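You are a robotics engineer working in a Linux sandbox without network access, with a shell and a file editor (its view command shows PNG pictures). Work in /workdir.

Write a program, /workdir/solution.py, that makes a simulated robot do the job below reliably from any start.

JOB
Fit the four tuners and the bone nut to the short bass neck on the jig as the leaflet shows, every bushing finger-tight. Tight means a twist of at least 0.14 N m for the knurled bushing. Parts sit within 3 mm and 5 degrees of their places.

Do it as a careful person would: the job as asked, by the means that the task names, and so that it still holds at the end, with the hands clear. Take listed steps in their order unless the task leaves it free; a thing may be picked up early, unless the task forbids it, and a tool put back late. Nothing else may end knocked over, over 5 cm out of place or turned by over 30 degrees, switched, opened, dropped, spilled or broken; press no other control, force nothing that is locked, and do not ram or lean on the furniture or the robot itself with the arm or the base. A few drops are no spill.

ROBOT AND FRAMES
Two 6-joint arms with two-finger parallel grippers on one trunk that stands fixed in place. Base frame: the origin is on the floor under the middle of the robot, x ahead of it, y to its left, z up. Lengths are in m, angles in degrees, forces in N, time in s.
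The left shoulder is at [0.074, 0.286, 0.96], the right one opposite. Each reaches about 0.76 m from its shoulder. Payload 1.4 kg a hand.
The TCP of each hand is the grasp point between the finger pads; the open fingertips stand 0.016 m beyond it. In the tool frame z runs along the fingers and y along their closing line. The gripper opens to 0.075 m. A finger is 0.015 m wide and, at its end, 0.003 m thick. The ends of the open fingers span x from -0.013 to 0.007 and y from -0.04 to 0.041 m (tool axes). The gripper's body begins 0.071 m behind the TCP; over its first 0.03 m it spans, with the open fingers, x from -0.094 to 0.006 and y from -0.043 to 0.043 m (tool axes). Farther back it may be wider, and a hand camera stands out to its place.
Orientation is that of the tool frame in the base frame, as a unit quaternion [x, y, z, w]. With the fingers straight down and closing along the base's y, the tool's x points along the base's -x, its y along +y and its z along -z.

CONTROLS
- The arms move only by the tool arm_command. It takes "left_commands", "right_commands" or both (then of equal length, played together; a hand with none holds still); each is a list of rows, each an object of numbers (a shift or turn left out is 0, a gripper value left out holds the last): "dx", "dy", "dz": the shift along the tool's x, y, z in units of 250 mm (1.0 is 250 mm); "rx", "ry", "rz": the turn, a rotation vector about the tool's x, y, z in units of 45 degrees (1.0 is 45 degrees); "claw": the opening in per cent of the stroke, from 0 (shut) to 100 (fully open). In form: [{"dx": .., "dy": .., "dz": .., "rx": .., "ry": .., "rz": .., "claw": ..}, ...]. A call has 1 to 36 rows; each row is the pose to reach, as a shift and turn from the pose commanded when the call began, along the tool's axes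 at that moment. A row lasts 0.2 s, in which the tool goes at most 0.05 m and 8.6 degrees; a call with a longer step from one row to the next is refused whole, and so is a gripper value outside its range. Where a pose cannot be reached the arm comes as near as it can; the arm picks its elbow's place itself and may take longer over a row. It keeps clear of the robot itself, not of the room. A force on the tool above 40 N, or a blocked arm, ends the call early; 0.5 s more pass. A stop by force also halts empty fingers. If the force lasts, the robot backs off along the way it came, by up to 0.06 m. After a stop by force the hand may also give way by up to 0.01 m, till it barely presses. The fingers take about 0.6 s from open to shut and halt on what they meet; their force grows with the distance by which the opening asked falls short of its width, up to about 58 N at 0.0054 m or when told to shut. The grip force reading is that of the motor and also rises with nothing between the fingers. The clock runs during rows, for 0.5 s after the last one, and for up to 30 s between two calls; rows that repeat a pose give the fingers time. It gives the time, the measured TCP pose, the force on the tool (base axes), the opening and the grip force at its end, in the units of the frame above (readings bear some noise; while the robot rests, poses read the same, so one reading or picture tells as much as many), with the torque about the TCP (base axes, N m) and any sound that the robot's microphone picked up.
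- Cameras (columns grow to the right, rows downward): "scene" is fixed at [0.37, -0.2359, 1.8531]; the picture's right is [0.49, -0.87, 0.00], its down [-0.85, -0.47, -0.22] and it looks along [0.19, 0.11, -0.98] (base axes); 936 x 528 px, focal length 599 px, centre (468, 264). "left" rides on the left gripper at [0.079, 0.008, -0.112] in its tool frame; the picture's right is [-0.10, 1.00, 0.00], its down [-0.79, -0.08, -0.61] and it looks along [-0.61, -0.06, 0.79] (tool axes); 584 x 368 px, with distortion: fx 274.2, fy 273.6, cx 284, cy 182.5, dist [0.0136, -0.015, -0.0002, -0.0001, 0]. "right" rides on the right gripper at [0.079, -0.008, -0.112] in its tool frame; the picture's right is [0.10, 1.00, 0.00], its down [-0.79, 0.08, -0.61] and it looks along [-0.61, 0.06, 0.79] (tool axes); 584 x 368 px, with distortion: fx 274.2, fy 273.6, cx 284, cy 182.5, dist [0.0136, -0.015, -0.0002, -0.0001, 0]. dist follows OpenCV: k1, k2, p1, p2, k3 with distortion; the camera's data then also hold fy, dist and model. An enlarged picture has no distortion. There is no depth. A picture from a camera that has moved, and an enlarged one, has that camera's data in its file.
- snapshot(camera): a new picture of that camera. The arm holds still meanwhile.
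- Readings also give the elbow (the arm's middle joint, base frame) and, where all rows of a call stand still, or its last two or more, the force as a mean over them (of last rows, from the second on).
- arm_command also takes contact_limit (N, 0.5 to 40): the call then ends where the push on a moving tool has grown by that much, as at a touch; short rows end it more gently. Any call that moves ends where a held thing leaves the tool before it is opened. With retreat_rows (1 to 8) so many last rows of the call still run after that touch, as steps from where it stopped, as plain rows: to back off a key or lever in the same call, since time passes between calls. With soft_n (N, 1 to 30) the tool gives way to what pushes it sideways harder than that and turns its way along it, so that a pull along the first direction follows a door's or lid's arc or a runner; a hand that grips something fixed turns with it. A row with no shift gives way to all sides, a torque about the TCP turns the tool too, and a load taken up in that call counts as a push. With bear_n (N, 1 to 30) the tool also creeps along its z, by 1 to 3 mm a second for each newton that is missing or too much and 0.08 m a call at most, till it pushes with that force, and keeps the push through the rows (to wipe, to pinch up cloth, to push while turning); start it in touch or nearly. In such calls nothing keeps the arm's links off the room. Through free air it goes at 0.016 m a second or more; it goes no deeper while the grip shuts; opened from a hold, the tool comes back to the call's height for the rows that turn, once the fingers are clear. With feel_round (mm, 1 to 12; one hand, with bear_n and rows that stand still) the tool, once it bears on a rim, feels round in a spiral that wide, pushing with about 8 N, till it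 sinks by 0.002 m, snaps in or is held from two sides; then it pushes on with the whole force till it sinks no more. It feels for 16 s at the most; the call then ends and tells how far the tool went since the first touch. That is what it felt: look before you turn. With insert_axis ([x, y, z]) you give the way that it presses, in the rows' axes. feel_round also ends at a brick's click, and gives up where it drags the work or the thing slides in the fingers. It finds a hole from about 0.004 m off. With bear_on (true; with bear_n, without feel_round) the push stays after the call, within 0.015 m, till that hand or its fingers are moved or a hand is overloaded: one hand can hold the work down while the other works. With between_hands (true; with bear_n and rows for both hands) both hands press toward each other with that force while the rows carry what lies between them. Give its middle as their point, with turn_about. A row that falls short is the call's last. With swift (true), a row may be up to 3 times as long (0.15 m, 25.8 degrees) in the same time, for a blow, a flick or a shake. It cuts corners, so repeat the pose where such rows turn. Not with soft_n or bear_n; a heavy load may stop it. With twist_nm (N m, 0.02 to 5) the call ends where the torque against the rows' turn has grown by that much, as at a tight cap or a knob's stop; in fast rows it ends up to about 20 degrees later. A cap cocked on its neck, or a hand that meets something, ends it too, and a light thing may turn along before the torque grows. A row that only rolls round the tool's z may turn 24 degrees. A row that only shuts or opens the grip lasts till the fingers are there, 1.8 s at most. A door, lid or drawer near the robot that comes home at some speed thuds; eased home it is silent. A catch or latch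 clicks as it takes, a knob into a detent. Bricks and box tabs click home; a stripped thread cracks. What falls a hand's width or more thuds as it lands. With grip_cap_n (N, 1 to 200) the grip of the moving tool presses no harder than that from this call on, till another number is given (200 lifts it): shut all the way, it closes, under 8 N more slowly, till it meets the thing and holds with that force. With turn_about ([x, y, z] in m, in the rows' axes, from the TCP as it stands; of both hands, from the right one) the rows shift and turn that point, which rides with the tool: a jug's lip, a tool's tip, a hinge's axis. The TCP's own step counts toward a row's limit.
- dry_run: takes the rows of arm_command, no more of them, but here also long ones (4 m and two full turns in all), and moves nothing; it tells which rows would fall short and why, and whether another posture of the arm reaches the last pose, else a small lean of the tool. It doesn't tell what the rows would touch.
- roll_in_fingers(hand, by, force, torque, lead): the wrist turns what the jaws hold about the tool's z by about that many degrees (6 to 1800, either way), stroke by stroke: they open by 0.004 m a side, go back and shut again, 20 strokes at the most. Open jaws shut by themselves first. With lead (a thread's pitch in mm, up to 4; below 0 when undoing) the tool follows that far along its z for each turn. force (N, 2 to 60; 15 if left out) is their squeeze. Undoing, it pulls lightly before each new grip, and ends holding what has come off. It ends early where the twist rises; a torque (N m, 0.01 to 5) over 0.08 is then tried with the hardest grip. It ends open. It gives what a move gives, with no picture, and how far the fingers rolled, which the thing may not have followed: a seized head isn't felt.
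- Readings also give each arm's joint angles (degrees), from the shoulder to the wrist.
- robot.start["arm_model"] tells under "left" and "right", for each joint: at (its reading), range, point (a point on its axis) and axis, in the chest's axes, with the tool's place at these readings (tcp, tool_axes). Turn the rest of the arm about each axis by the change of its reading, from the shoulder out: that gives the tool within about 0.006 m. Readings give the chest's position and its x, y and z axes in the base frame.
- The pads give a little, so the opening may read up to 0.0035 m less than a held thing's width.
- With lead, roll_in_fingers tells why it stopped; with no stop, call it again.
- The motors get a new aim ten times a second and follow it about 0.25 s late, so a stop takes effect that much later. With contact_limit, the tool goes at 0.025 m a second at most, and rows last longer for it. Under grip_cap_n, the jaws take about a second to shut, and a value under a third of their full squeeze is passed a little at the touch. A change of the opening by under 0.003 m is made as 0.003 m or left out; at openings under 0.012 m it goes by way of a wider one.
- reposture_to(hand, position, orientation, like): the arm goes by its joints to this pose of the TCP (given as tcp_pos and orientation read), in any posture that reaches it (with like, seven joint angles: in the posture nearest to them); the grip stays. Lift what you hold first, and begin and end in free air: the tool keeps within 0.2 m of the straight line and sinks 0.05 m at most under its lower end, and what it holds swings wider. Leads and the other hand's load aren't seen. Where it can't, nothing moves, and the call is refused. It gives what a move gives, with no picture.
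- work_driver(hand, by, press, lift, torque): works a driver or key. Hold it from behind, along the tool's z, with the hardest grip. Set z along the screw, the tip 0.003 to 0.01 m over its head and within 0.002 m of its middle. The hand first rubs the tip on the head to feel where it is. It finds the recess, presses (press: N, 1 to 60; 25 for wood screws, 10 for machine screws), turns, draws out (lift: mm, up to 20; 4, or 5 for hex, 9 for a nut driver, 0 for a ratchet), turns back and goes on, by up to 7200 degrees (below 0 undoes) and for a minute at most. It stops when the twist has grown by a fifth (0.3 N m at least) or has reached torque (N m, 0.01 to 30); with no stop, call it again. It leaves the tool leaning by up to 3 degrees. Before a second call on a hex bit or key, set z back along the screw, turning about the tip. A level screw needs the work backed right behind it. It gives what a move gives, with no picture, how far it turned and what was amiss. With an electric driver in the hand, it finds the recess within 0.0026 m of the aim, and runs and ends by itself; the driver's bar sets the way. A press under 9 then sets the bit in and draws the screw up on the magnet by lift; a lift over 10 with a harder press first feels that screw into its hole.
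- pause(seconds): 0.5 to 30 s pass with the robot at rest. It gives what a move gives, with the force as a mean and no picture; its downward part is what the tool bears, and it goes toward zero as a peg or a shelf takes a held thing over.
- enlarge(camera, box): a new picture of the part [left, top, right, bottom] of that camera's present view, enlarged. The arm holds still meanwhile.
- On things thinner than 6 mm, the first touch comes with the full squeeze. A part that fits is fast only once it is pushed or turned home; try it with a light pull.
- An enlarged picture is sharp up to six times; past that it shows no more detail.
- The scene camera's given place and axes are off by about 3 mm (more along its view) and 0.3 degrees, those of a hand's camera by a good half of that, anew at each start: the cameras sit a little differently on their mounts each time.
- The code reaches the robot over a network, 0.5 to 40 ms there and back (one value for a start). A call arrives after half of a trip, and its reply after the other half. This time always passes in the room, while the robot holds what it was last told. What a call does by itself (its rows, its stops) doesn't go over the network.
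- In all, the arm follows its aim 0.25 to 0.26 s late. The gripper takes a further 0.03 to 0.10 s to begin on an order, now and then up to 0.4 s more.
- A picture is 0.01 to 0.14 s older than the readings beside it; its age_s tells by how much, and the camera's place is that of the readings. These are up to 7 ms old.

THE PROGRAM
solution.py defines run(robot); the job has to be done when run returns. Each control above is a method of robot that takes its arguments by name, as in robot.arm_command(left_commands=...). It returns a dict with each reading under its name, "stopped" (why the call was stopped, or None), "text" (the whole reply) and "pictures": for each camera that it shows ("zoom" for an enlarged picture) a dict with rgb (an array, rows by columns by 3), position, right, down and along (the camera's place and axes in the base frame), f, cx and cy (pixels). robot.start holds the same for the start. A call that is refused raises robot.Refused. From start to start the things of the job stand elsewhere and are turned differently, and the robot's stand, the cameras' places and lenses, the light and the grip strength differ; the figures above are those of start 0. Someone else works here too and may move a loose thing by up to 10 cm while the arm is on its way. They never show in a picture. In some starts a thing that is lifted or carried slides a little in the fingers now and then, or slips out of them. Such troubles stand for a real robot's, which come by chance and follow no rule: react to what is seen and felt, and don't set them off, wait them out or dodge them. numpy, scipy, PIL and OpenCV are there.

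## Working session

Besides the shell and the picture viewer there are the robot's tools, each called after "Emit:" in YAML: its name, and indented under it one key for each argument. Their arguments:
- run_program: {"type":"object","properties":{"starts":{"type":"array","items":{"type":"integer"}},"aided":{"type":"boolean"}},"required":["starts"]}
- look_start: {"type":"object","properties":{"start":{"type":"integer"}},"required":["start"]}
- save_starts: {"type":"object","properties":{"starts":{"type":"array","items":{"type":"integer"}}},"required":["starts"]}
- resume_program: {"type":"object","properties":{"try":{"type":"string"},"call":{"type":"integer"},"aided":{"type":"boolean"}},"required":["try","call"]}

Start 0 reads:
time_s: 0.0
left_tcp_pos: [0.2664, 0.0488, 0.9639]
left_orientation: [0.005, 1.0, -0.006, -0.001]
left_ft_force: [-0.2, 0.1, 0.1]
left_moment: [-0.01, 0.04, 0.0]
left_grip_width: 0.0751
left_grip_force: 0.1
left_joint angles: [44.9, 17.8, 0.0, 87.5, 74.2, 89.4, 44.3]
left_elbow: [0.1319, 0.2289, 1.2109]
right_tcp_pos: [0.2172, -0.511, 0.9588]
right_orientation: [0.005, 1.0, -0.002, 0.0]
right_ft_force: [-0.2, -0.4, -0.2]
right_moment: [-0.02, 0.01, 0.0]
right_grip_width: 0.0751
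right_grip_force: 0.1
right_joint angles: [-46.3, 4.4, 0.0, 104.8, 70.6, 90.2, -45.7]
right_elbow: [0.088, -0.3291, 1.2229]
chest position: [-0.0, -0.0001, 0.96]
chest axes: [[1.0, 0.0, 0.0], [0.0, 1.0, 0.0], [0.0, 0.0, 1.0]]
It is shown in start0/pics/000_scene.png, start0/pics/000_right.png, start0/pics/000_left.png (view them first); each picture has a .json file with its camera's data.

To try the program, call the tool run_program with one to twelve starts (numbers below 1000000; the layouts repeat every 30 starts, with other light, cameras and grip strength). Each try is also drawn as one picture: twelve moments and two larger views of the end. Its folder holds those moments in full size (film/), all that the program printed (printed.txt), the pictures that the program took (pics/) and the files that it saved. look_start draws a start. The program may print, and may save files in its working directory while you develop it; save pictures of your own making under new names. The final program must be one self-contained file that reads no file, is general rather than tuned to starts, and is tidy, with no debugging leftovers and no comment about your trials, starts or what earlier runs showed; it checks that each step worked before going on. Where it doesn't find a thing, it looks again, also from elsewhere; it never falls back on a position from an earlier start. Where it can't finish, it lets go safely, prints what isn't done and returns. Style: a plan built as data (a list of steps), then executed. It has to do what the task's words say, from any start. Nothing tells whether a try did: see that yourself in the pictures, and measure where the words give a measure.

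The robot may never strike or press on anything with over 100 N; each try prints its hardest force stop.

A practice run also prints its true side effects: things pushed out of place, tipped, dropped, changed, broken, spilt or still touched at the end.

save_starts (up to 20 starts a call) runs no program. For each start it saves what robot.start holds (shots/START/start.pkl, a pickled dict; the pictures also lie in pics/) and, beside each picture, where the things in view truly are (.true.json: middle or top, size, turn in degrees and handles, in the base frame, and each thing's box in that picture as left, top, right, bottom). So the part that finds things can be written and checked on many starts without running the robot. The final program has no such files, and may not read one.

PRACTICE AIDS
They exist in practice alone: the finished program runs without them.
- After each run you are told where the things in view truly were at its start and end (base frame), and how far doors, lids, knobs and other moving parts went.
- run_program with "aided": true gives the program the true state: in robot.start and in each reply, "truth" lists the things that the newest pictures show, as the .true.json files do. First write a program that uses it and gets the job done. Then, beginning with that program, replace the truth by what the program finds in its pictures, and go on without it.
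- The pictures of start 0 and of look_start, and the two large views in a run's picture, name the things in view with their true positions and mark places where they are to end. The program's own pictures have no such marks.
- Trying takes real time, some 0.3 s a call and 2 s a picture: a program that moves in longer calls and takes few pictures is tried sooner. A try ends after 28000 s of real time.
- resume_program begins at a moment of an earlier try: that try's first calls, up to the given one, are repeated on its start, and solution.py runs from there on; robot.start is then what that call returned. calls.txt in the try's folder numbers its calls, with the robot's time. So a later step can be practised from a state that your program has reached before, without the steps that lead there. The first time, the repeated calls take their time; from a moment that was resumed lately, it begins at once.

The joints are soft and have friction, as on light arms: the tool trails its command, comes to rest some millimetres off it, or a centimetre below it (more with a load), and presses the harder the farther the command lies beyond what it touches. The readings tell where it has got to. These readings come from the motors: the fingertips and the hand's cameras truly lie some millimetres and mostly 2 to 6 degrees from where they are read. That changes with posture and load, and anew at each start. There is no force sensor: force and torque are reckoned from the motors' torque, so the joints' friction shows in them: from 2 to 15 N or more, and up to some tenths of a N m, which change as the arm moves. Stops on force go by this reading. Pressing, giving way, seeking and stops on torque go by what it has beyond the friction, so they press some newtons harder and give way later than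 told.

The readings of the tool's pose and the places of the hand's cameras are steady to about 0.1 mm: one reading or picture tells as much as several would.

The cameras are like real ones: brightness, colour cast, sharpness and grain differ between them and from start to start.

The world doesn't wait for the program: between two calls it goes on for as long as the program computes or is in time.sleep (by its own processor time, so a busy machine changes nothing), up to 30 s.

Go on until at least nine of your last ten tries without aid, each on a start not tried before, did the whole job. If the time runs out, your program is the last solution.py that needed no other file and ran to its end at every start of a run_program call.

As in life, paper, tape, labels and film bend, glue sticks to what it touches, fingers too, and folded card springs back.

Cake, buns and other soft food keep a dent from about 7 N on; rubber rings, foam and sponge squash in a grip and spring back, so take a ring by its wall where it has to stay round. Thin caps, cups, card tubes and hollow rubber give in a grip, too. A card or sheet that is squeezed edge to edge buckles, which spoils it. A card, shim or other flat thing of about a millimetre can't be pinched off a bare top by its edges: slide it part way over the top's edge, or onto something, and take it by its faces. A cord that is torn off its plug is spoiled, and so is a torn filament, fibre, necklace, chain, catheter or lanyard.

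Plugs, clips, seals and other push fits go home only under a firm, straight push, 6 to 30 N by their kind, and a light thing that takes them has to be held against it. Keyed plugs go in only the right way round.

```bash
cd /workdir; ls -laR . | head -50; cat start0/pics/*.json; nproc; free -g; python3 -V; pip list 2>/dev/null
```

```text
.:
total 16
drwxr-xr-x  4 agent agent 4096 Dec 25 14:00 .
drwxr-xr-x 22 root  root  4096 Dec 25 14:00 ..
drwxr-xr-x  2 agent agent 4096 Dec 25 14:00 pics
drwxr-xr-x  3 agent agent 4096 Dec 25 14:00 start0

./pics:
total 8
drwxr-xr-x 2 agent agent 4096 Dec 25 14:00 .
drwxr-xr-x 4 agent agent 4096 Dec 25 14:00 ..

./start0:
total 12
drwxr-xr-x 3 agent agent 4096 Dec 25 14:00 .
drwxr-xr-x 4 agent agent 4096 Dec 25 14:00 ..
drwxr-xr-x 2 agent agent 4096 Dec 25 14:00 pics

./start0/pics:
total 1276
drwxr-xr-x 2 agent agent   4096 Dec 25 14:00 .
drwxr-xr-x 3 agent agent   4096 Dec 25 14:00 ..
-rw-r--r-- 1 agent agent    278 Jan  1  1970 000_left.json
-rw-r--r-- 1 agent agent 302539 Jan  1  1970 000_left.png
-rw-r--r-- 1 agent agent    278 Jan  1  1970 000_right.json
-rw-r--r-- 1 agent agent 267389 Jan  1  1970 000_right.png
-rw-r--r-- 1 agent agent    196 Jan  1  1970 000_scene.json
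-rw-r--r-- 1 agent agent 711646 Jan  1  1970 000_scene.png
{"position": [0.1871, 0.0594, 1.0766], "right": [0.1074, 0.9942, -0.0132], "down": [0.7878, -0.077, 0.6111], "along": [0.6066, -0.0761, -0.7914], "f": 274.2, "cx": 284.0, "cy": 182.5, "fy": 273.6, "dist": [0.0136, -0.015, -0.0002, -0.0001, 0], "model": "radial", "age_s": 0.027}{"position": [0.1389, -0.517, 1.0714], "right": [-0.0872, 0.9961, -0.0039], "down": [0.7885, 0.0715, 0.6109], "along": [0.6088, 0.0502, -0.7917], "f": 274.2, "cx": 284.0, "cy": 182.5, "fy": 273.6, "dist": [0.0136, -0.015, -0.0002, -0.0001, 0], "model": "radial", "age_s": 0.032}{"position": [0.37, -0.2359, 1.8531], "right": [0.4857, -0.8741, 0.0], "down": [-0.8533, -0.4741, -0.217], "along": [0.1897, 0.1054, -0.9762], "f": 599.3, "cx": 468.0, "cy": 264.0, "age_s": 0.096}2
               total        used        free      shared  buff/cache   available
Mem:               3           0           3           0           0           3
Swap:              0           0           0
Python 3.13.15
```

View /workdir/start0/pics/000_scene.png

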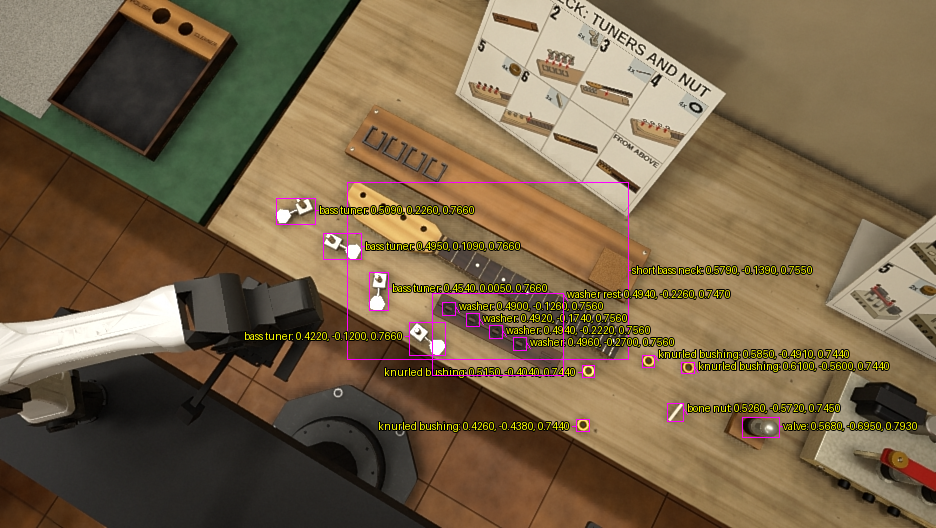

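View /workdir/start0/pics/000_left.png

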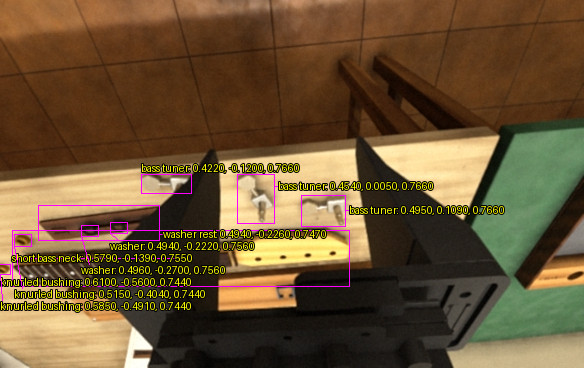

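View /workdir/start0/pics/000_right.png

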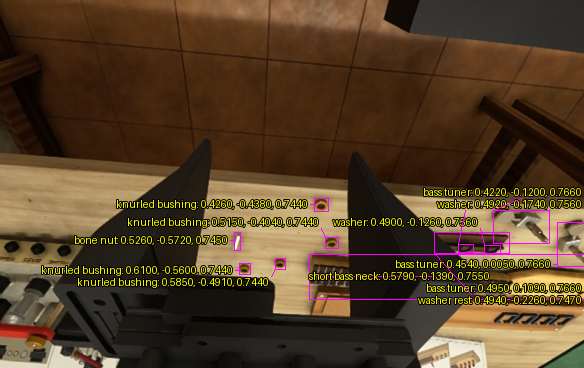

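```bash
cd /workdir; cat > solution.py <<'EOF'
import numpy as np, pickle
from PIL import Image
def run(robot):
    s = robot.start
    print({k:(v if k not in('pictures',) else list(v)) for k,v in s.items()})
    boxes = {'leaf':[450,0,740,220],'leafa':[460,0,600,110],'leafb':[570,20,730,150],'leafc':[450,30,590,140],'leafd':[540,90,700,215],
      'jig':[335,95,475,200],'head':[335,170,475,270],'tun':[265,185,405,280],'tun2':[350,260,470,365],'wash':[420,280,580,380],'bush':[560,330,720,440],'heel':[560,220,680,370]}
    for n,b in boxes.items():
        r = robot.enlarge(camera='scene', box=b)
        p = r['pictures']['zoom']
        print(n, p['rgb'].shape, {k:v for k,v in p.items() if k!='rgb'}, r['time_s'])
        Image.fromarray(p['rgb']).save('z_%s.png'%n)
    print(r['text'])
    print(r.keys())
EOF
```

```text
(no output)
```

Emit:
run_program:
  starts: [0]
  aided: true

```text
start 0: the program crashed; ended at 0 s after 1 calls; force stops 0; side effects: none; picture: runs/001_start0/film.png
truly, at the start (base frame, m): short bass neck middle [0.579, -0.139, 0.755], turned -90.0 degrees; bone nut middle [0.526, -0.572, 0.745], turned -102.0 degrees; bass tuner middle [0.454, 0.005, 0.766], turned 114.0 degrees; washer middle [0.49, -0.126, 0.756], turned -88.0 degrees; bass tuner middle [0.495, 0.109, 0.766], turned -177.0 degrees; washer middle [0.492, -0.174, 0.756], turned -88.0 degrees; bass tuner middle [0.509, 0.226, 0.766], turned 55.0 degrees; washer middle [0.494, -0.222, 0.756], turned -88.0 degrees; bass tuner middle [0.422, -0.12, 0.766], turned 171.0 degrees; washer middle [0.496, -0.27, 0.756], turned -88.0 degrees; knurled bushing middle [0.61, -0.56, 0.744], turned -7.0 degrees; knurled bushing middle [0.426, -0.438, 0.744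], turned -102.0 degrees; knurled bushing middle [0.515, -0.404, 0.744], turned 174.0 degrees; knurled bushing middle [0.585, -0.491, 0.744], turned -39.0 degrees; washer rest middle [0.494, -0.226, 0.747], turned -88.0 degrees; valve middle [0.568, -0.695, 0.793], turned -90.0 degrees
truly, at the end (base frame, m): short bass neck middle [0.579, -0.139, 0.755], turned -90.0 degrees; bone nut middle [0.526, -0.572, 0.745], turned -102.0 degrees; bass tuner middle [0.454, 0.005, 0.766], turned 114.0 degrees; washer middle [0.49, -0.126, 0.756], turned -88.0 degrees; bass tuner middle [0.495, 0.109, 0.766], turned -177.0 degrees; washer middle [0.492, -0.174, 0.756], turned -88.0 degrees; bass tuner middle [0.509, 0.226, 0.766], turned 55.0 degrees; washer middle [0.494, -0.222, 0.756], turned -88.0 degrees; bass tuner middle [0.422, -0.12, 0.766], turned 171.0 degrees; washer middle [0.496, -0.27, 0.756], turned -88.0 degrees; knurled bushing middle [0.61, -0.56, 0.744], turned -7.0 degrees; knurled bushing middle [0.426, -0.438, 0.744], turned -102.0 degrees; knurled bushing middle [0.515, -0.404, 0.744], turned 174.0 degrees; knurled bushing middle [0.585, -0.491, 0.744], turned -39.0 degrees; washer rest middle [0.494, -0.226, 0.747], turned -88.0 degrees; valve middle [0.568, -0.695, 0.793], turned -90.0 degrees
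 -0.404, 0.744], 'size': [0.021, 0.021, 0.009], 'yaw': 174.0, 'tilt': 0, 'foot_top_z': [0.74, 0.749]}, {'name': 'knurled bushing', 'centre': [0.585, -0.491, 0.744], 'size': [0.021, 0.021, 0.009], 'yaw': -39.0, 'tilt': 0, 'foot_top_z': [0.74, 0.749]}, {'name': 'washer rest', 'centre': [0.494, -0.226, 0.747], 'size': [0.25, 0.044, 0.015], 'yaw': -88.0, 'tilt': 0, 'foot_top_z': [0.74, 0.755]}, {'name': 'valve', 'centre': [0.568, -0.695, 0.793], 'size': [0.032, 0.032, 0.091], 'yaw': -90.0, 'tilt': 0, 'foot_top_z': [0.748, 0.838]}], 'pictures': ['scene', 'right', 'left'], 'arm_model': {'left': {'at': [44.86, 17.85, 0.0, 87.53, 74.2, 89.43, 44.31], 'range': [[-148.0, 173.0], [-88.0, 118.0], [0.0, 0.0], [2.0, 175.0], [-88.0, 88.0], [2.0, 178.0], [-118.0, 118.0]], 'point': [[0.06, 0.3, -0.0409], [0.0742, 0.2859, 0.0], [0.0742, 0.2859, 0.0], [0.1315, 0.2288, 0.2513], [0.3103, 0.051, 0.2442], [0.3387, 0.0227, 0.1705], [0.3106, 0.0502, 0.1349]], 'axis': [[0.0, 0.0, -1.0], [0.7053, 0.7089, 0.0], [0.0, 0.0, 0.0], [0.7053, 0.7089, 0.0], [0.7053, 0.7089, 0.0], [0.7089, -0.7053, 0.0074], [0.0018, 0.0123, 0.9999]], 'slides': [False, False, False, False, False, False, False], 'tcp': [0.2664, 0.049, 0.004], 'tool_axes': [[-1.0, 0.0096, 0.0017], [0.0096, 0.9999, -0.0123], [-0.0018, -0.0123, -0.9999]]}, 'right': {'at': [-46.31, 4.43, 0.0, 104.81, 70.65, 90.16, -45.75], 'range': [[-148.0, 173.0], [-88.0, 118.0], [0.0, 0.0], [2.0, 175.0], [-88.0, 88.0], [2.0, 178.0], [-118.0, 118.0]], 'point': [[0.06, -0.3, -0.0409], [0.0738, -0.3144, 0.0], [0.0738, -0.3144, 0.0], [0.0879, -0.3292, 0.2632], [0.2614, -0.5107, 0.2391], [0.2887, -0.5394, 0.1652], [0.2614, -0.511, 0.1298]], 'axis': [[0.0, 0.0, 1.0], [0.723, 0.6908, 0.0], [0.0, 0.0, 0.0], [0.723, 0.6908, 0.0], [0.723, 0.6908, 0.0], [-0.6908, 0.723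, -0.0018], [-0.0008, -0.0033, -1.0]], 'slides': [False, False, False, False, False, False, False], 'tcp': [0.2173, -0.511, -0.0012], 'tool_axes': [[-1.0, 0.0098, 0.0007], [0.0098, 0.9999, -0.0033], [-0.0008, -0.0033, -1.0]]}}}
Traceback (most recent call last):
  File "solution.py", line 11, in run
    print(n, p['rgb'].shape, {k:v for k,v in p.items() if k!='rgb'}, r['time_s'])
                                                                     ~^^^^^^^^^^
KeyError: 'time_s'
```

Emit:
save_starts:
  starts: [0,1,2,3,4,5,6,7,8,9,10,11,12,13,14,15,16,17,18,19]

```text
shots/0: start.pkl, pics/000_scene.true.json, pics/000_right.true.json, pics/000_left.true.json
shots/1: start.pkl, pics/000_scene.true.json, pics/000_right.true.json, pics/000_left.true.json
shots/2: start.pkl, pics/000_scene.true.json, pics/000_right.true.json, pics/000_left.true.json
shots/3: start.pkl, pics/000_scene.true.json, pics/000_right.true.json, pics/000_left.true.json
shots/4: start.pkl, pics/000_scene.true.json, pics/000_right.true.json, pics/000_left.true.json
shots/5: start.pkl, pics/000_scene.true.json, pics/000_right.true.json, pics/000_left.true.json
shots/6: start.pkl, pics/000_scene.true.json, pics/000_right.true.json, pics/000_left.true.json
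shots/7: start.pkl, pics/000_scene.true.json, pics/000_right.true.json, pics/000_left.true.json
shots/8: start.pkl, pics/000_scene.true.json, pics/000_right.true.json, pics/000_left.true.json
shots/9: start.pkl, pics/000_scene.true.json, pics/000_right.true.json, pics/000_left.true.json
shots/10: start.pkl, pics/000_scene.true.json, pics/000_right.true.json, pics/000_left.true.json
shots/11: start.pkl, pics/000_scene.true.json, pics/000_right.true.json, pics/000_left.true.json
shots/12: start.pkl, pics/000_scene.true.json, pics/000_right.true.json, pics/000_left.true.json
shots/13: start.pkl, pics/000_scene.true.json, pics/000_right.true.json, pics/000_left.true.json
shots/14: start.pkl, pics/000_scene.true.json, pics/000_right.true.json, pics/000_left.true.json
shots/15: start.pkl, pics/000_scene.true.json, pics/000_right.true.json, pics/000_left.true.json
shots/16: start.pkl, pics/000_scene.true.json, pics/000_right.true.json, pics/000_left.true.json
shots/17: start.pkl, pics/000_scene.true.json, pics/000_right.true.json, pics/000_left.true.json
shots/18: start.pkl, pics/000_scene.true.json, pics/000_right.true.json, pics/000_left.true.json
shots/19: start.pkl, pics/000_scene.true.json, pics/000_right.true.json, pics/000_left.true.json
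```

```bash
cd /workdir; sed -i "s/, r\['time_s'\])/, list(r))/" solution.py; cat runs/001_start0/printed.txt | head -c 6000; ls runs/001_start0 runs/001_start0/*; cat shots/0/pics/000_scene.true.json
```

```text
{'stopped': None, 'text': 'time_s: 0.0\nleft_tcp_pos: [0.2664, 0.0488, 0.9639]\nleft_orientation: [0.005, 1.0, -0.006, -0.001]\nleft_ft_force: [-0.2, 0.1, 0.1]\nleft_moment: [-0.01, 0.04, 0.0]\nleft_grip_width: 0.0751\nleft_grip_force: 0.1\nleft_joint angles: [44.9, 17.8, 0.0, 87.5, 74.2, 89.4, 44.3]\nleft_elbow: [0.1319, 0.2289, 1.2109]\nright_tcp_pos: [0.2172, -0.511, 0.9588]\nright_orientation: [0.005, 1.0, -0.002, 0.0]\nright_ft_force: [-0.2, -0.4, -0.2]\nright_moment: [-0.02, 0.01, 0.0]\nright_grip_width: 0.0751\nright_grip_force: 0.1\nright_joint angles: [-46.3, 4.4, 0.0, 104.8, 70.6, 90.2, -45.7]\nright_elbow: [0.088, -0.3291, 1.2229]\nchest position: [-0.0, -0.0001, 0.96]\nchest axes: [[1.0, 0.0, 0.0], [0.0, 1.0, 0.0], [0.0, 0.0, 1.0]]', 'time_s': 0.0, 'left_tcp_pos': [0.2664, 0.0488, 0.9639], 'left_orientation': [0.005, 1.0, -0.006, -0.001], 'left_ft_force': [-0.2, 0.1, 0.1], 'left_moment': [-0.01, 0.04, 0.0], 'left_grip_width': 0.0751, 'left_grip_force': 0.1, 'left_joint angles': [44.9, 17.8, 0.0, 87.5, 74.2, 89.4, 44.3], 'left_elbow': [0.1319, 0.2289, 1.2109], 'right_tcp_pos': [0.2172, -0.511, 0.9588], 'right_orientation': [0.005, 1.0, -0.002, 0.0], 'right_ft_force': [-0.2, -0.4, -0.2], 'right_moment': [-0.02, 0.01, 0.0], 'right_grip_width': 0.0751, 'right_grip_force': 0.1, 'right_joint angles': [-46.3, 4.4, 0.0, 104.8, 70.6, 90.2, -45.7], 'right_elbow': [0.088, -0.3291, 1.2229], 'chest position': [-0.0, -0.0001, 0.96], 'chest axes': [[1.0, 0.0, 0.0], [0.0, 1.0, 0.0], [0.0, 0.0, 1.0]], 'truth': [{'name': 'short bass neck', 'centre': [0.579, -0.139,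 0.755], 'size': [0.583, 0.07, 0.029], 'yaw': -90.0, 'tilt': 0, 'foot_top_z': [0.74, 0.769]}, {'name': 'bone nut', 'centre': [0.526, -0.572, 0.745], 'size': [0.005, 0.038, 0.011], 'yaw': -102.0, 'tilt': 0, 'foot_top_z': [0.74, 0.751]}, {'name': 'bass tuner', 'centre': [0.454, 0.005, 0.766], 'size': [0.029, 0.07, 0.052], 'yaw': 114.0, 'tilt': 0, 'foot_top_z': [0.74, 0.792]}, {'name': 'washer', 'centre': [0.49, -0.126, 0.756], 'size': [0.024, 0.024, 0.002], 'yaw': -88.0, 'tilt': 0, 'foot_top_z': [0.755, 0.757]}, {'name': 'bass tuner', 'centre': [0.495, 0.109, 0.766], 'size': [0.029, 0.07, 0.052], 'yaw': -177.0, 'tilt': 0, 'foot_top_z': [0.74, 0.792]}, {'name': 'washer', 'centre': [0.492, -0.174, 0.756], 'size': [0.024, 0.024, 0.002], 'yaw': -88.0, 'tilt': 0, 'foot_top_z': [0.755, 0.757]}, {'name': 'bass tuner', 'centre': [0.509, 0.226, 0.766], 'size': [0.029, 0.07, 0.052], 'yaw': 55.0, 'tilt': 0, 'foot_top_z': [0.74, 0.792]}, {'name': 'washer', 'centre': [0.494, -0.222, 0.756], 'size': [0.024, 0.024, 0.002], 'yaw': -88.0, 'tilt': 0, 'foot_top_z': [0.755, 0.757]}, {'name': 'bass tuner', 'centre': [0.422, -0.12, 0.766], 'size': [0.029, 0.07, 0.052], 'yaw': 171.0, 'tilt': 0, 'foot_top_z': [0.74, 0.792]}, {'name': 'washer', 'centre': [0.496, -0.27, 0.756], 'size': [0.024, 0.024, 0.002], 'yaw': -88.0, 'tilt': 0, 'foot_top_z': [0.755, 0.757]}, {'name': 'knurled bushing', 'centre': [0.61, -0.56, 0.744], 'size': [0.021, 0.021, 0.009], 'yaw': -7.0, 'tilt': 0, 'foot_top_z': [0.74, 0.749]}, {'name': 'knurled bushing', 'centre': [0.426, -0.438, 0.744], 'size': [0.021, 0.021, 0.009], 'yaw': -102.0, 'tilt': 0, 'foot_top_z': [0.74, 0.749]}, {'name': 'knurled bushing', 'centre': [0.515, -0.404, 0.744], 'size': [0.021, 0.021, 0.009], 'yaw': 174.0, 'tilt': 0, 'foot_top_z': [0.74, 0.749]}, {'name':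 'knurled bushing', 'centre': [0.585, -0.491, 0.744], 'size': [0.021, 0.021, 0.009], 'yaw': -39.0, 'tilt': 0, 'foot_top_z': [0.74, 0.749]}, {'name': 'washer rest', 'centre': [0.494, -0.226, 0.747], 'size': [0.25, 0.044, 0.015], 'yaw': -88.0, 'tilt': 0, 'foot_top_z': [0.74, 0.755]}, {'name': 'valve', 'centre': [0.568, -0.695, 0.793], 'size': [0.032, 0.032, 0.091], 'yaw': -90.0, 'tilt': 0, 'foot_top_z': [0.748, 0.838]}], 'pictures': ['scene', 'right', 'left'], 'arm_model': {'left': {'at': [44.86, 17.85, 0.0, 87.53, 74.2, 89.43, 44.31], 'range': [[-148.0, 173.0], [-88.0, 118.0], [0.0, 0.0], [2.0, 175.0], [-88.0, 88.0], [2.0, 178.0], [-118.0, 118.0]], 'point': [[0.06, 0.3, -0.0409], [0.0742, 0.2859, 0.0], [0.0742, 0.2859, 0.0], [0.1315, 0.2288, 0.2513], [0.3103, 0.051, 0.2442], [0.3387, 0.0227, 0.1705], [0.3106, 0.0502, 0.1349]], 'axis': [[0.0, 0.0, -1.0], [0.7053, 0.7089, 0.0], [0.0, 0.0, 0.0], [0.7053, 0.7089, 0.0], [0.7053, 0.7089, 0.0], [0.7089, -0.7053, 0.0074], [0.0018, 0.0123, 0.9999]], 'slides': [False, False, False, False, False, False, False], 'tcp': [0.2664, 0.049, 0.004], 'tool_axes': [[-1.0, 0.0096, 0.0017], [0.0096, 0.9999, -0.0123], [-0.0018, -0.0123, -0.9999]]}, 'right': {'at': [-46.31, 4.43, 0.0, 104.81, 70.65, 90.16, -45.75], 'range': [[-148.0, 173.0], [-88.0, 118.0], [0.0, 0.0], [2.0, 175.0], [-88.0, 88.0], [2.0, 178.0], [-118.0, 118.0]], 'point': [[0.06, -0.3, -0.0409], [0.0738, -0.3144, 0.0], [0.0738, -0.3144, 0.0], [0.0879, -0.3292, 0.2632], [0.2614, -0.5107, 0.2391], [0.2887, -0.5394, 0.1652], [0.2614, -0.511, 0.1298]], 'axis': [[0.0, 0.0, 1.0], [0.723, 0.6908, 0.0], [0.0, 0.0, 0.0], [0.723, 0.6908, 0.0], [0.723, 0.6908, 0.0], [-0.6908, 0.723, -0.0018], [-0.0008, -0.0033, -1.0]], 'slides': [False, False, False, False, False, False, False], 'tcp': [0.2173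, -0.511, -0.0012], 'tool_axes': [[-1.0, 0.0098, 0.0007], [0.0098, 0.9999, -0.0033], [-0.0008, -0.0033, -1.0]]}}}
Traceback (most recent call last):
  File "solution.py", line 11, in run
    print(n, p['rgb'].shape, {k:v for k,v in p.items() if k!='rgb'}, r['time_s'])
                                                                     ~^^^^^^^^^^
KeyError: 'time_s'
runs/001_start0/calls.txt
runs/001_start0/film.png
runs/001_start0/printed.txt
runs/001_start0/solution.py

runs/001_start0:
calls.txt
film
film.png
pics
printed.txt
solution.py

runs/001_start0/film:
00_0s.png
01_0s.png
02_0s.png
03_0s.png
04_0s.png
05_0s.png
06_0s.png
07_0s.png
08_0s.png
09_0s.png
10_0s.png
11_0s.png

runs/001_start0/pics:
000_left.json
000_left.png
000_right.json
000_right.png
000_scene.json
000_scene.png
001_zoom.json
001_zoom.png
{"time_s": 0.0, "things": [{"name": "short bass neck", "centre": [0.579, -0.139, 0.755], "size": [0.583, 0.07, 0.029], "yaw": -90.0, "tilt": 0, "foot_top_z": [0.74, 0.769], "box": [347, 182, 628, 359]}, {"name": "bone nut", "centre": [0.526, -0.572, 0.745], "size": [0.005, 0.038, 0.011], "yaw": -102.0, "tilt": 0, "foot_top_z": [0.74, 0.751], "box": [667, 403, 683, 421]}, {"name": "bass tuner", "centre": [0.454, 0.005, 0.766], "size": [0.029, 0.07, 0.052], "yaw": 114.0, "tilt": 0, "foot_top_z": [0.74, 0.792], "box": [369, 272, 388, 310]}, {"name": "washer", "centre": [0.49, -0.126, 0.756], "size": [0.024, 0.024, 0.002], "yaw": -88.0, "tilt": 0, "foot_top_z": [0.755, 0.757], "box": [442, 302, 455, 315]}, {"name": "bass tuner", "centre": [0.495, 0.109, 0.766], "size": [0.029, 0.07, 0.052], "yaw": -177.0, "tilt": 0, "foot_top_z": [0.74, 0.792], "box": [323, 233, 361, 259]}, {"name": "washer", "centre": [0.492, -0.174, 0.756], "size": [0.024, 0.024, 0.002], "yaw": -88.0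, "tilt": 0, "foot_top_z": [0.755, 0.757], "box": [466, 313, 479, 326]}, {"name": "bass tuner", "centre": [0.509, 0.226, 0.766], "size": [0.029, 0.07, 0.052], "yaw": 55.0, "tilt": 0, "foot_top_z": [0.74, 0.792], "box": [276, 198, 315, 224]}, {"name": "washer", "centre": [0.494, -0.222, 0.756], "size": [0.024, 0.024, 0.002], "yaw": -88.0, "tilt": 0, "foot_top_z": [0.755, 0.757], "box": [489, 325, 502, 338]}, {"name": "bass tuner", "centre": [0.422, -0.12, 0.766], "size": [0.029, 0.07, 0.052], "yaw": 171.0, "tilt": 0, "foot_top_z": [0.74, 0.792], "box": [409, 322, 445, 355]}, {"name": "washer", "centre": [0.496, -0.27, 0.756], "size": [0.024, 0.024, 0.002], "yaw": -88.0, "tilt": 0, "foot_top_z": [0.755, 0.757], "box": [513, 337, 526, 350]}, {"name": "knurled bushing", "centre": [0.61, -0.56, 0.744], "size": [0.021, 0.021, 0.009], "yaw": -7.0, "tilt": 0, "foot_top_z": [0.74, 0.749], "box": [681, 362, 694, 373]}, {"name": "knurled bushing", "centre": [0.426, -0.438, 0.744], "size": [0.021, 0.021, 0.009], "yaw": -102.0, "tilt": 0, "foot_top_z": [0.74, 0.749], "box": [576, 419, 589, 431]}, {"name": "knurled bushing", "centre": [0.515, -0.404, 0.744], "size": [0.021, 0.021, 0.009], "yaw": 174.0, "tilt": 0, "foot_top_z": [0.74, 0.749], "box": [582, 365, 594, 377]}, {"name": "knurled bushing", "centre": [0.585, -0.491, 0.744], "size": [0.021, 0.021, 0.009], "yaw": -39.0, "tilt": 0, "foot_top_z": [0.74, 0.749], "box": [642, 355, 654, 367]}, {"name": "washer rest", "centre": [0.494, -0.226, 0.747], "size": [0.25, 0.044, 0.015], "yaw": -88.0, "tilt": 0, "foot_top_z": [0.74, 0.755], "box": [432, 293, 563, 375]}, {"name": "valve", "centre": [0.568, -0.695, 0.793], "size": [0.032, 0.032, 0.091], "yaw": -90.0, "tilt": 0, "foot_top_z": [0.748, 0.838], "box": [742, 417, 779, 437]}]}
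```

Emit:
run_program:
  starts: [0]
  aided: true

```text
start 0: the program ran to its end; ended at 3 s after 12 calls; force stops 0; side effects: none; picture: runs/003_start0/film.png
truly, at the start (base frame, m): short bass neck middle [0.579, -0.139, 0.755], turned -90.0 degrees; bone nut middle [0.526, -0.572, 0.745], turned -102.0 degrees; bass tuner middle [0.454, 0.005, 0.766], turned 114.0 degrees; washer middle [0.49, -0.126, 0.756], turned -88.0 degrees; bass tuner middle [0.495, 0.109, 0.766], turned -177.0 degrees; washer middle [0.492, -0.174, 0.756], turned -88.0 degrees; bass tuner middle [0.509, 0.226, 0.766], turned 55.0 degrees; washer middle [0.494, -0.222, 0.756], turned -88.0 degrees; bass tuner middle [0.422, -0.12, 0.766], turned 171.0 degrees; washer middle [0.496, -0.27, 0.756], turned -88.0 degrees; knurled bushing middle [0.61, -0.56, 0.744], turned -7.0 degrees; knurled bushing middle [0.426, -0.438, 0.744], turned -102.0 degrees; knurled bushing middle [0.515, -0.404, 0.744], turned 174.0 degrees; knurled bushing middle [0.585, -0.491, 0.744], turned -39.0 degrees; washer rest middle [0.494, -0.226, 0.747], turned -88.0 degrees; valve middle [0.568, -0.695, 0.793], turned -90.0 degrees
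truly, at the end (base frame, m): short bass neck middle [0.579, -0.139, 0.755], turned -90.0 degrees; bone nut middle [0.526, -0.572, 0.745], turned -102.0 degrees; bass tuner middle [0.454, 0.005, 0.766], turned 114.0 degrees; washer middle [0.49, -0.126, 0.756], turned -88.0 degrees; bass tuner middle [0.495, 0.109, 0.766], turned -177.0 degrees; washer middle [0.492, -0.174, 0.756], turned -88.0 degrees; bass tuner middle [0.509, 0.226, 0.766], turned 55.0 degrees; washer middle [0.494, -0.222, 0.756], turned -88.0 degrees; bass tuner middle [0.422, -0.12, 0.766], turned 171.0 degrees; washer middle [0.496, -0.27, 0.756], turned -88.0 degrees; knurled bushing middle [0.61, -0.56, 0.744], turned -7.0 degrees; knurled bushing middle [0.426, -0.438, 0.744], turned -102.0 degrees; knurled bushing middle [0.515, -0.404, 0.744], turned 174.0 degrees; knurled bushing middle [0.585, -0.491, 0.744], turned -39.0 degrees; washer rest middle [0.494, -0.226, 0.747], turned -88.0 degrees; valve middle [0.568, -0.695, 0.793], turned -90.0 degrees
': array([ 0.4857, -0.8741,  0.    ]), 'down': array([-0.8533, -0.4741, -0.217 ]), 'along': array([ 0.1897,  0.1054, -0.9762]), 'f': 3013.4, 'cx': 784.8, 'cy': 849.8, 'age_s': 0.08} ['stopped', 'text', '5.03 times; it has an f, cx and cy of its own', 'truth', 'pictures']
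head (528, 936, 3) {'position': array([ 0.37  , -0.2359,  1.8531]), 'right': array([ 0.4857, -0.8741,  0.    ]), 'down': array([-0.8533, -0.4741, -0.217 ]), 'along': array([ 0.1897,  0.1054, -0.9762]), 'f': 3164.1, 'cx': 800.6, 'cy': 496.3, 'age_s': 0.036} ['stopped', 'text', '5.28 times; it has an f, cx and cy of its own', 'truth', 'pictures']
tun (528, 936, 3) {'position': array([ 0.37  , -0.2359,  1.8531]), 'right': array([ 0.4857, -0.8741,  0.    ]), 'down': array([-0.8533, -0.4741, -0.217 ]), 'along': array([ 0.1897,  0.1054, -0.9762]), 'f': 3330.6, 'cx': 1207.2, 'cy': 439.1, 'age_s': 0.06} ['stopped', 'text', '5.56 times; it has an f, cx and cy of its own', 'truth', 'pictures']
tun2 (528, 936, 3) {'position': array([ 0.37  , -0.2359,  1.8531]), 'right': array([ 0.4857, -0.8741,  0.    ]), 'down': array([-0.8533, -0.4741, -0.217 ]), 'along': array([ 0.1897,  0.1054, -0.9762]), 'f': 3013.4, 'cx': 759.7, 'cy': 20.1, 'age_s': 0.093} ['stopped', 'text', '5.03 times; it has an f, cx and cy of its own', 'truth', 'pictures']
wash (528, 936, 3) {'position': array([ 0.37  , -0.2359,  1.8531]), 'right': array([ 0.4857, -0.8741,  0.    ]), 'down': array([-0.8533, -0.4741, -0.217 ]), 'along': array([ 0.1897,  0.1054, -0.9762]), 'f': 3164.1, 'cx': 299.0, 'cy': -84.5, 'age_s': 0.08} ['stopped', 'text', '5.28 times; it has an f, cx and cy of its own', 'truth', 'pictures']
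bush (528, 936, 3) {'position': array([ 0.37  , -0.2359,  1.8531]), 'right': array([ 0.4857, -0.8741,  0.    ]), 'down': array([-0.8533, -0.4741, -0.217 ]), 'along': array([ 0.1897,  0.1054, -0.9762]), 'f': 2876.5, 'cx': -357.6, 'cy': -316.8, 'age_s': 0.046} ['stopped', 'text', '4.80 times; it has an f, cx and cy of its own', 'truth', 'pictures']
heel (528, 936, 3) {'position': array([ 0.37  , -0.2359,  1.8531]), 'right': array([ 0.4857, -0.8741,  0.    ]), 'down': array([-0.8533, -0.4741, -0.217 ]), 'along': array([ 0.1897,  0.1054, -0.9762]), 'f': 2109.4, 'cx': -67.0, 'cy': 154.9, 'age_s': 0.043} ['stopped', 'text', '3.52 times; it has an f, cx and cy of its own', 'truth', 'pictures']
3.52 times; it has an f, cx and cy of its own
dict_keys(['stopped', 'text', '3.52 times; it has an f, cx and cy of its own', 'truth', 'pictures'])
```

View /workdir/runs/003_start0/z_leaf.png

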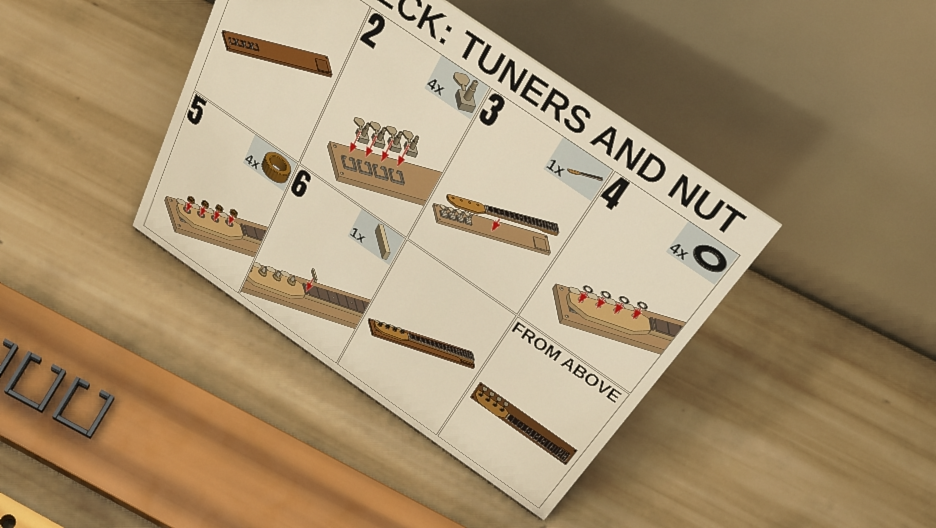

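```bash
cd /workdir; ls runs runs/003_start0; cat runs/003_start0/calls.txt
```

```text
runs:
001_start0
003_start0

runs/003_start0:
calls.txt
film
film.png
pics
printed.txt
solution.py
z_bush.png
z_head.png
z_heel.png
z_jig.png
z_leaf.png
z_leafa.png
z_leafb.png
z_leafc.png
z_leafd.png
z_tun.png
z_tun2.png
z_wash.png
1 0.0 s enlarge
2 0.3 s enlarge
3 0.6 s enlarge
4 0.9 s enlarge
5 1.2 s enlarge
6 1.4 s enlarge
7 1.7 s enlarge
8 2.0 s enlarge
9 2.3 s enlarge
10 2.6 s enlarge
11 3.0 s enlarge
12 3.3 s enlarge
```

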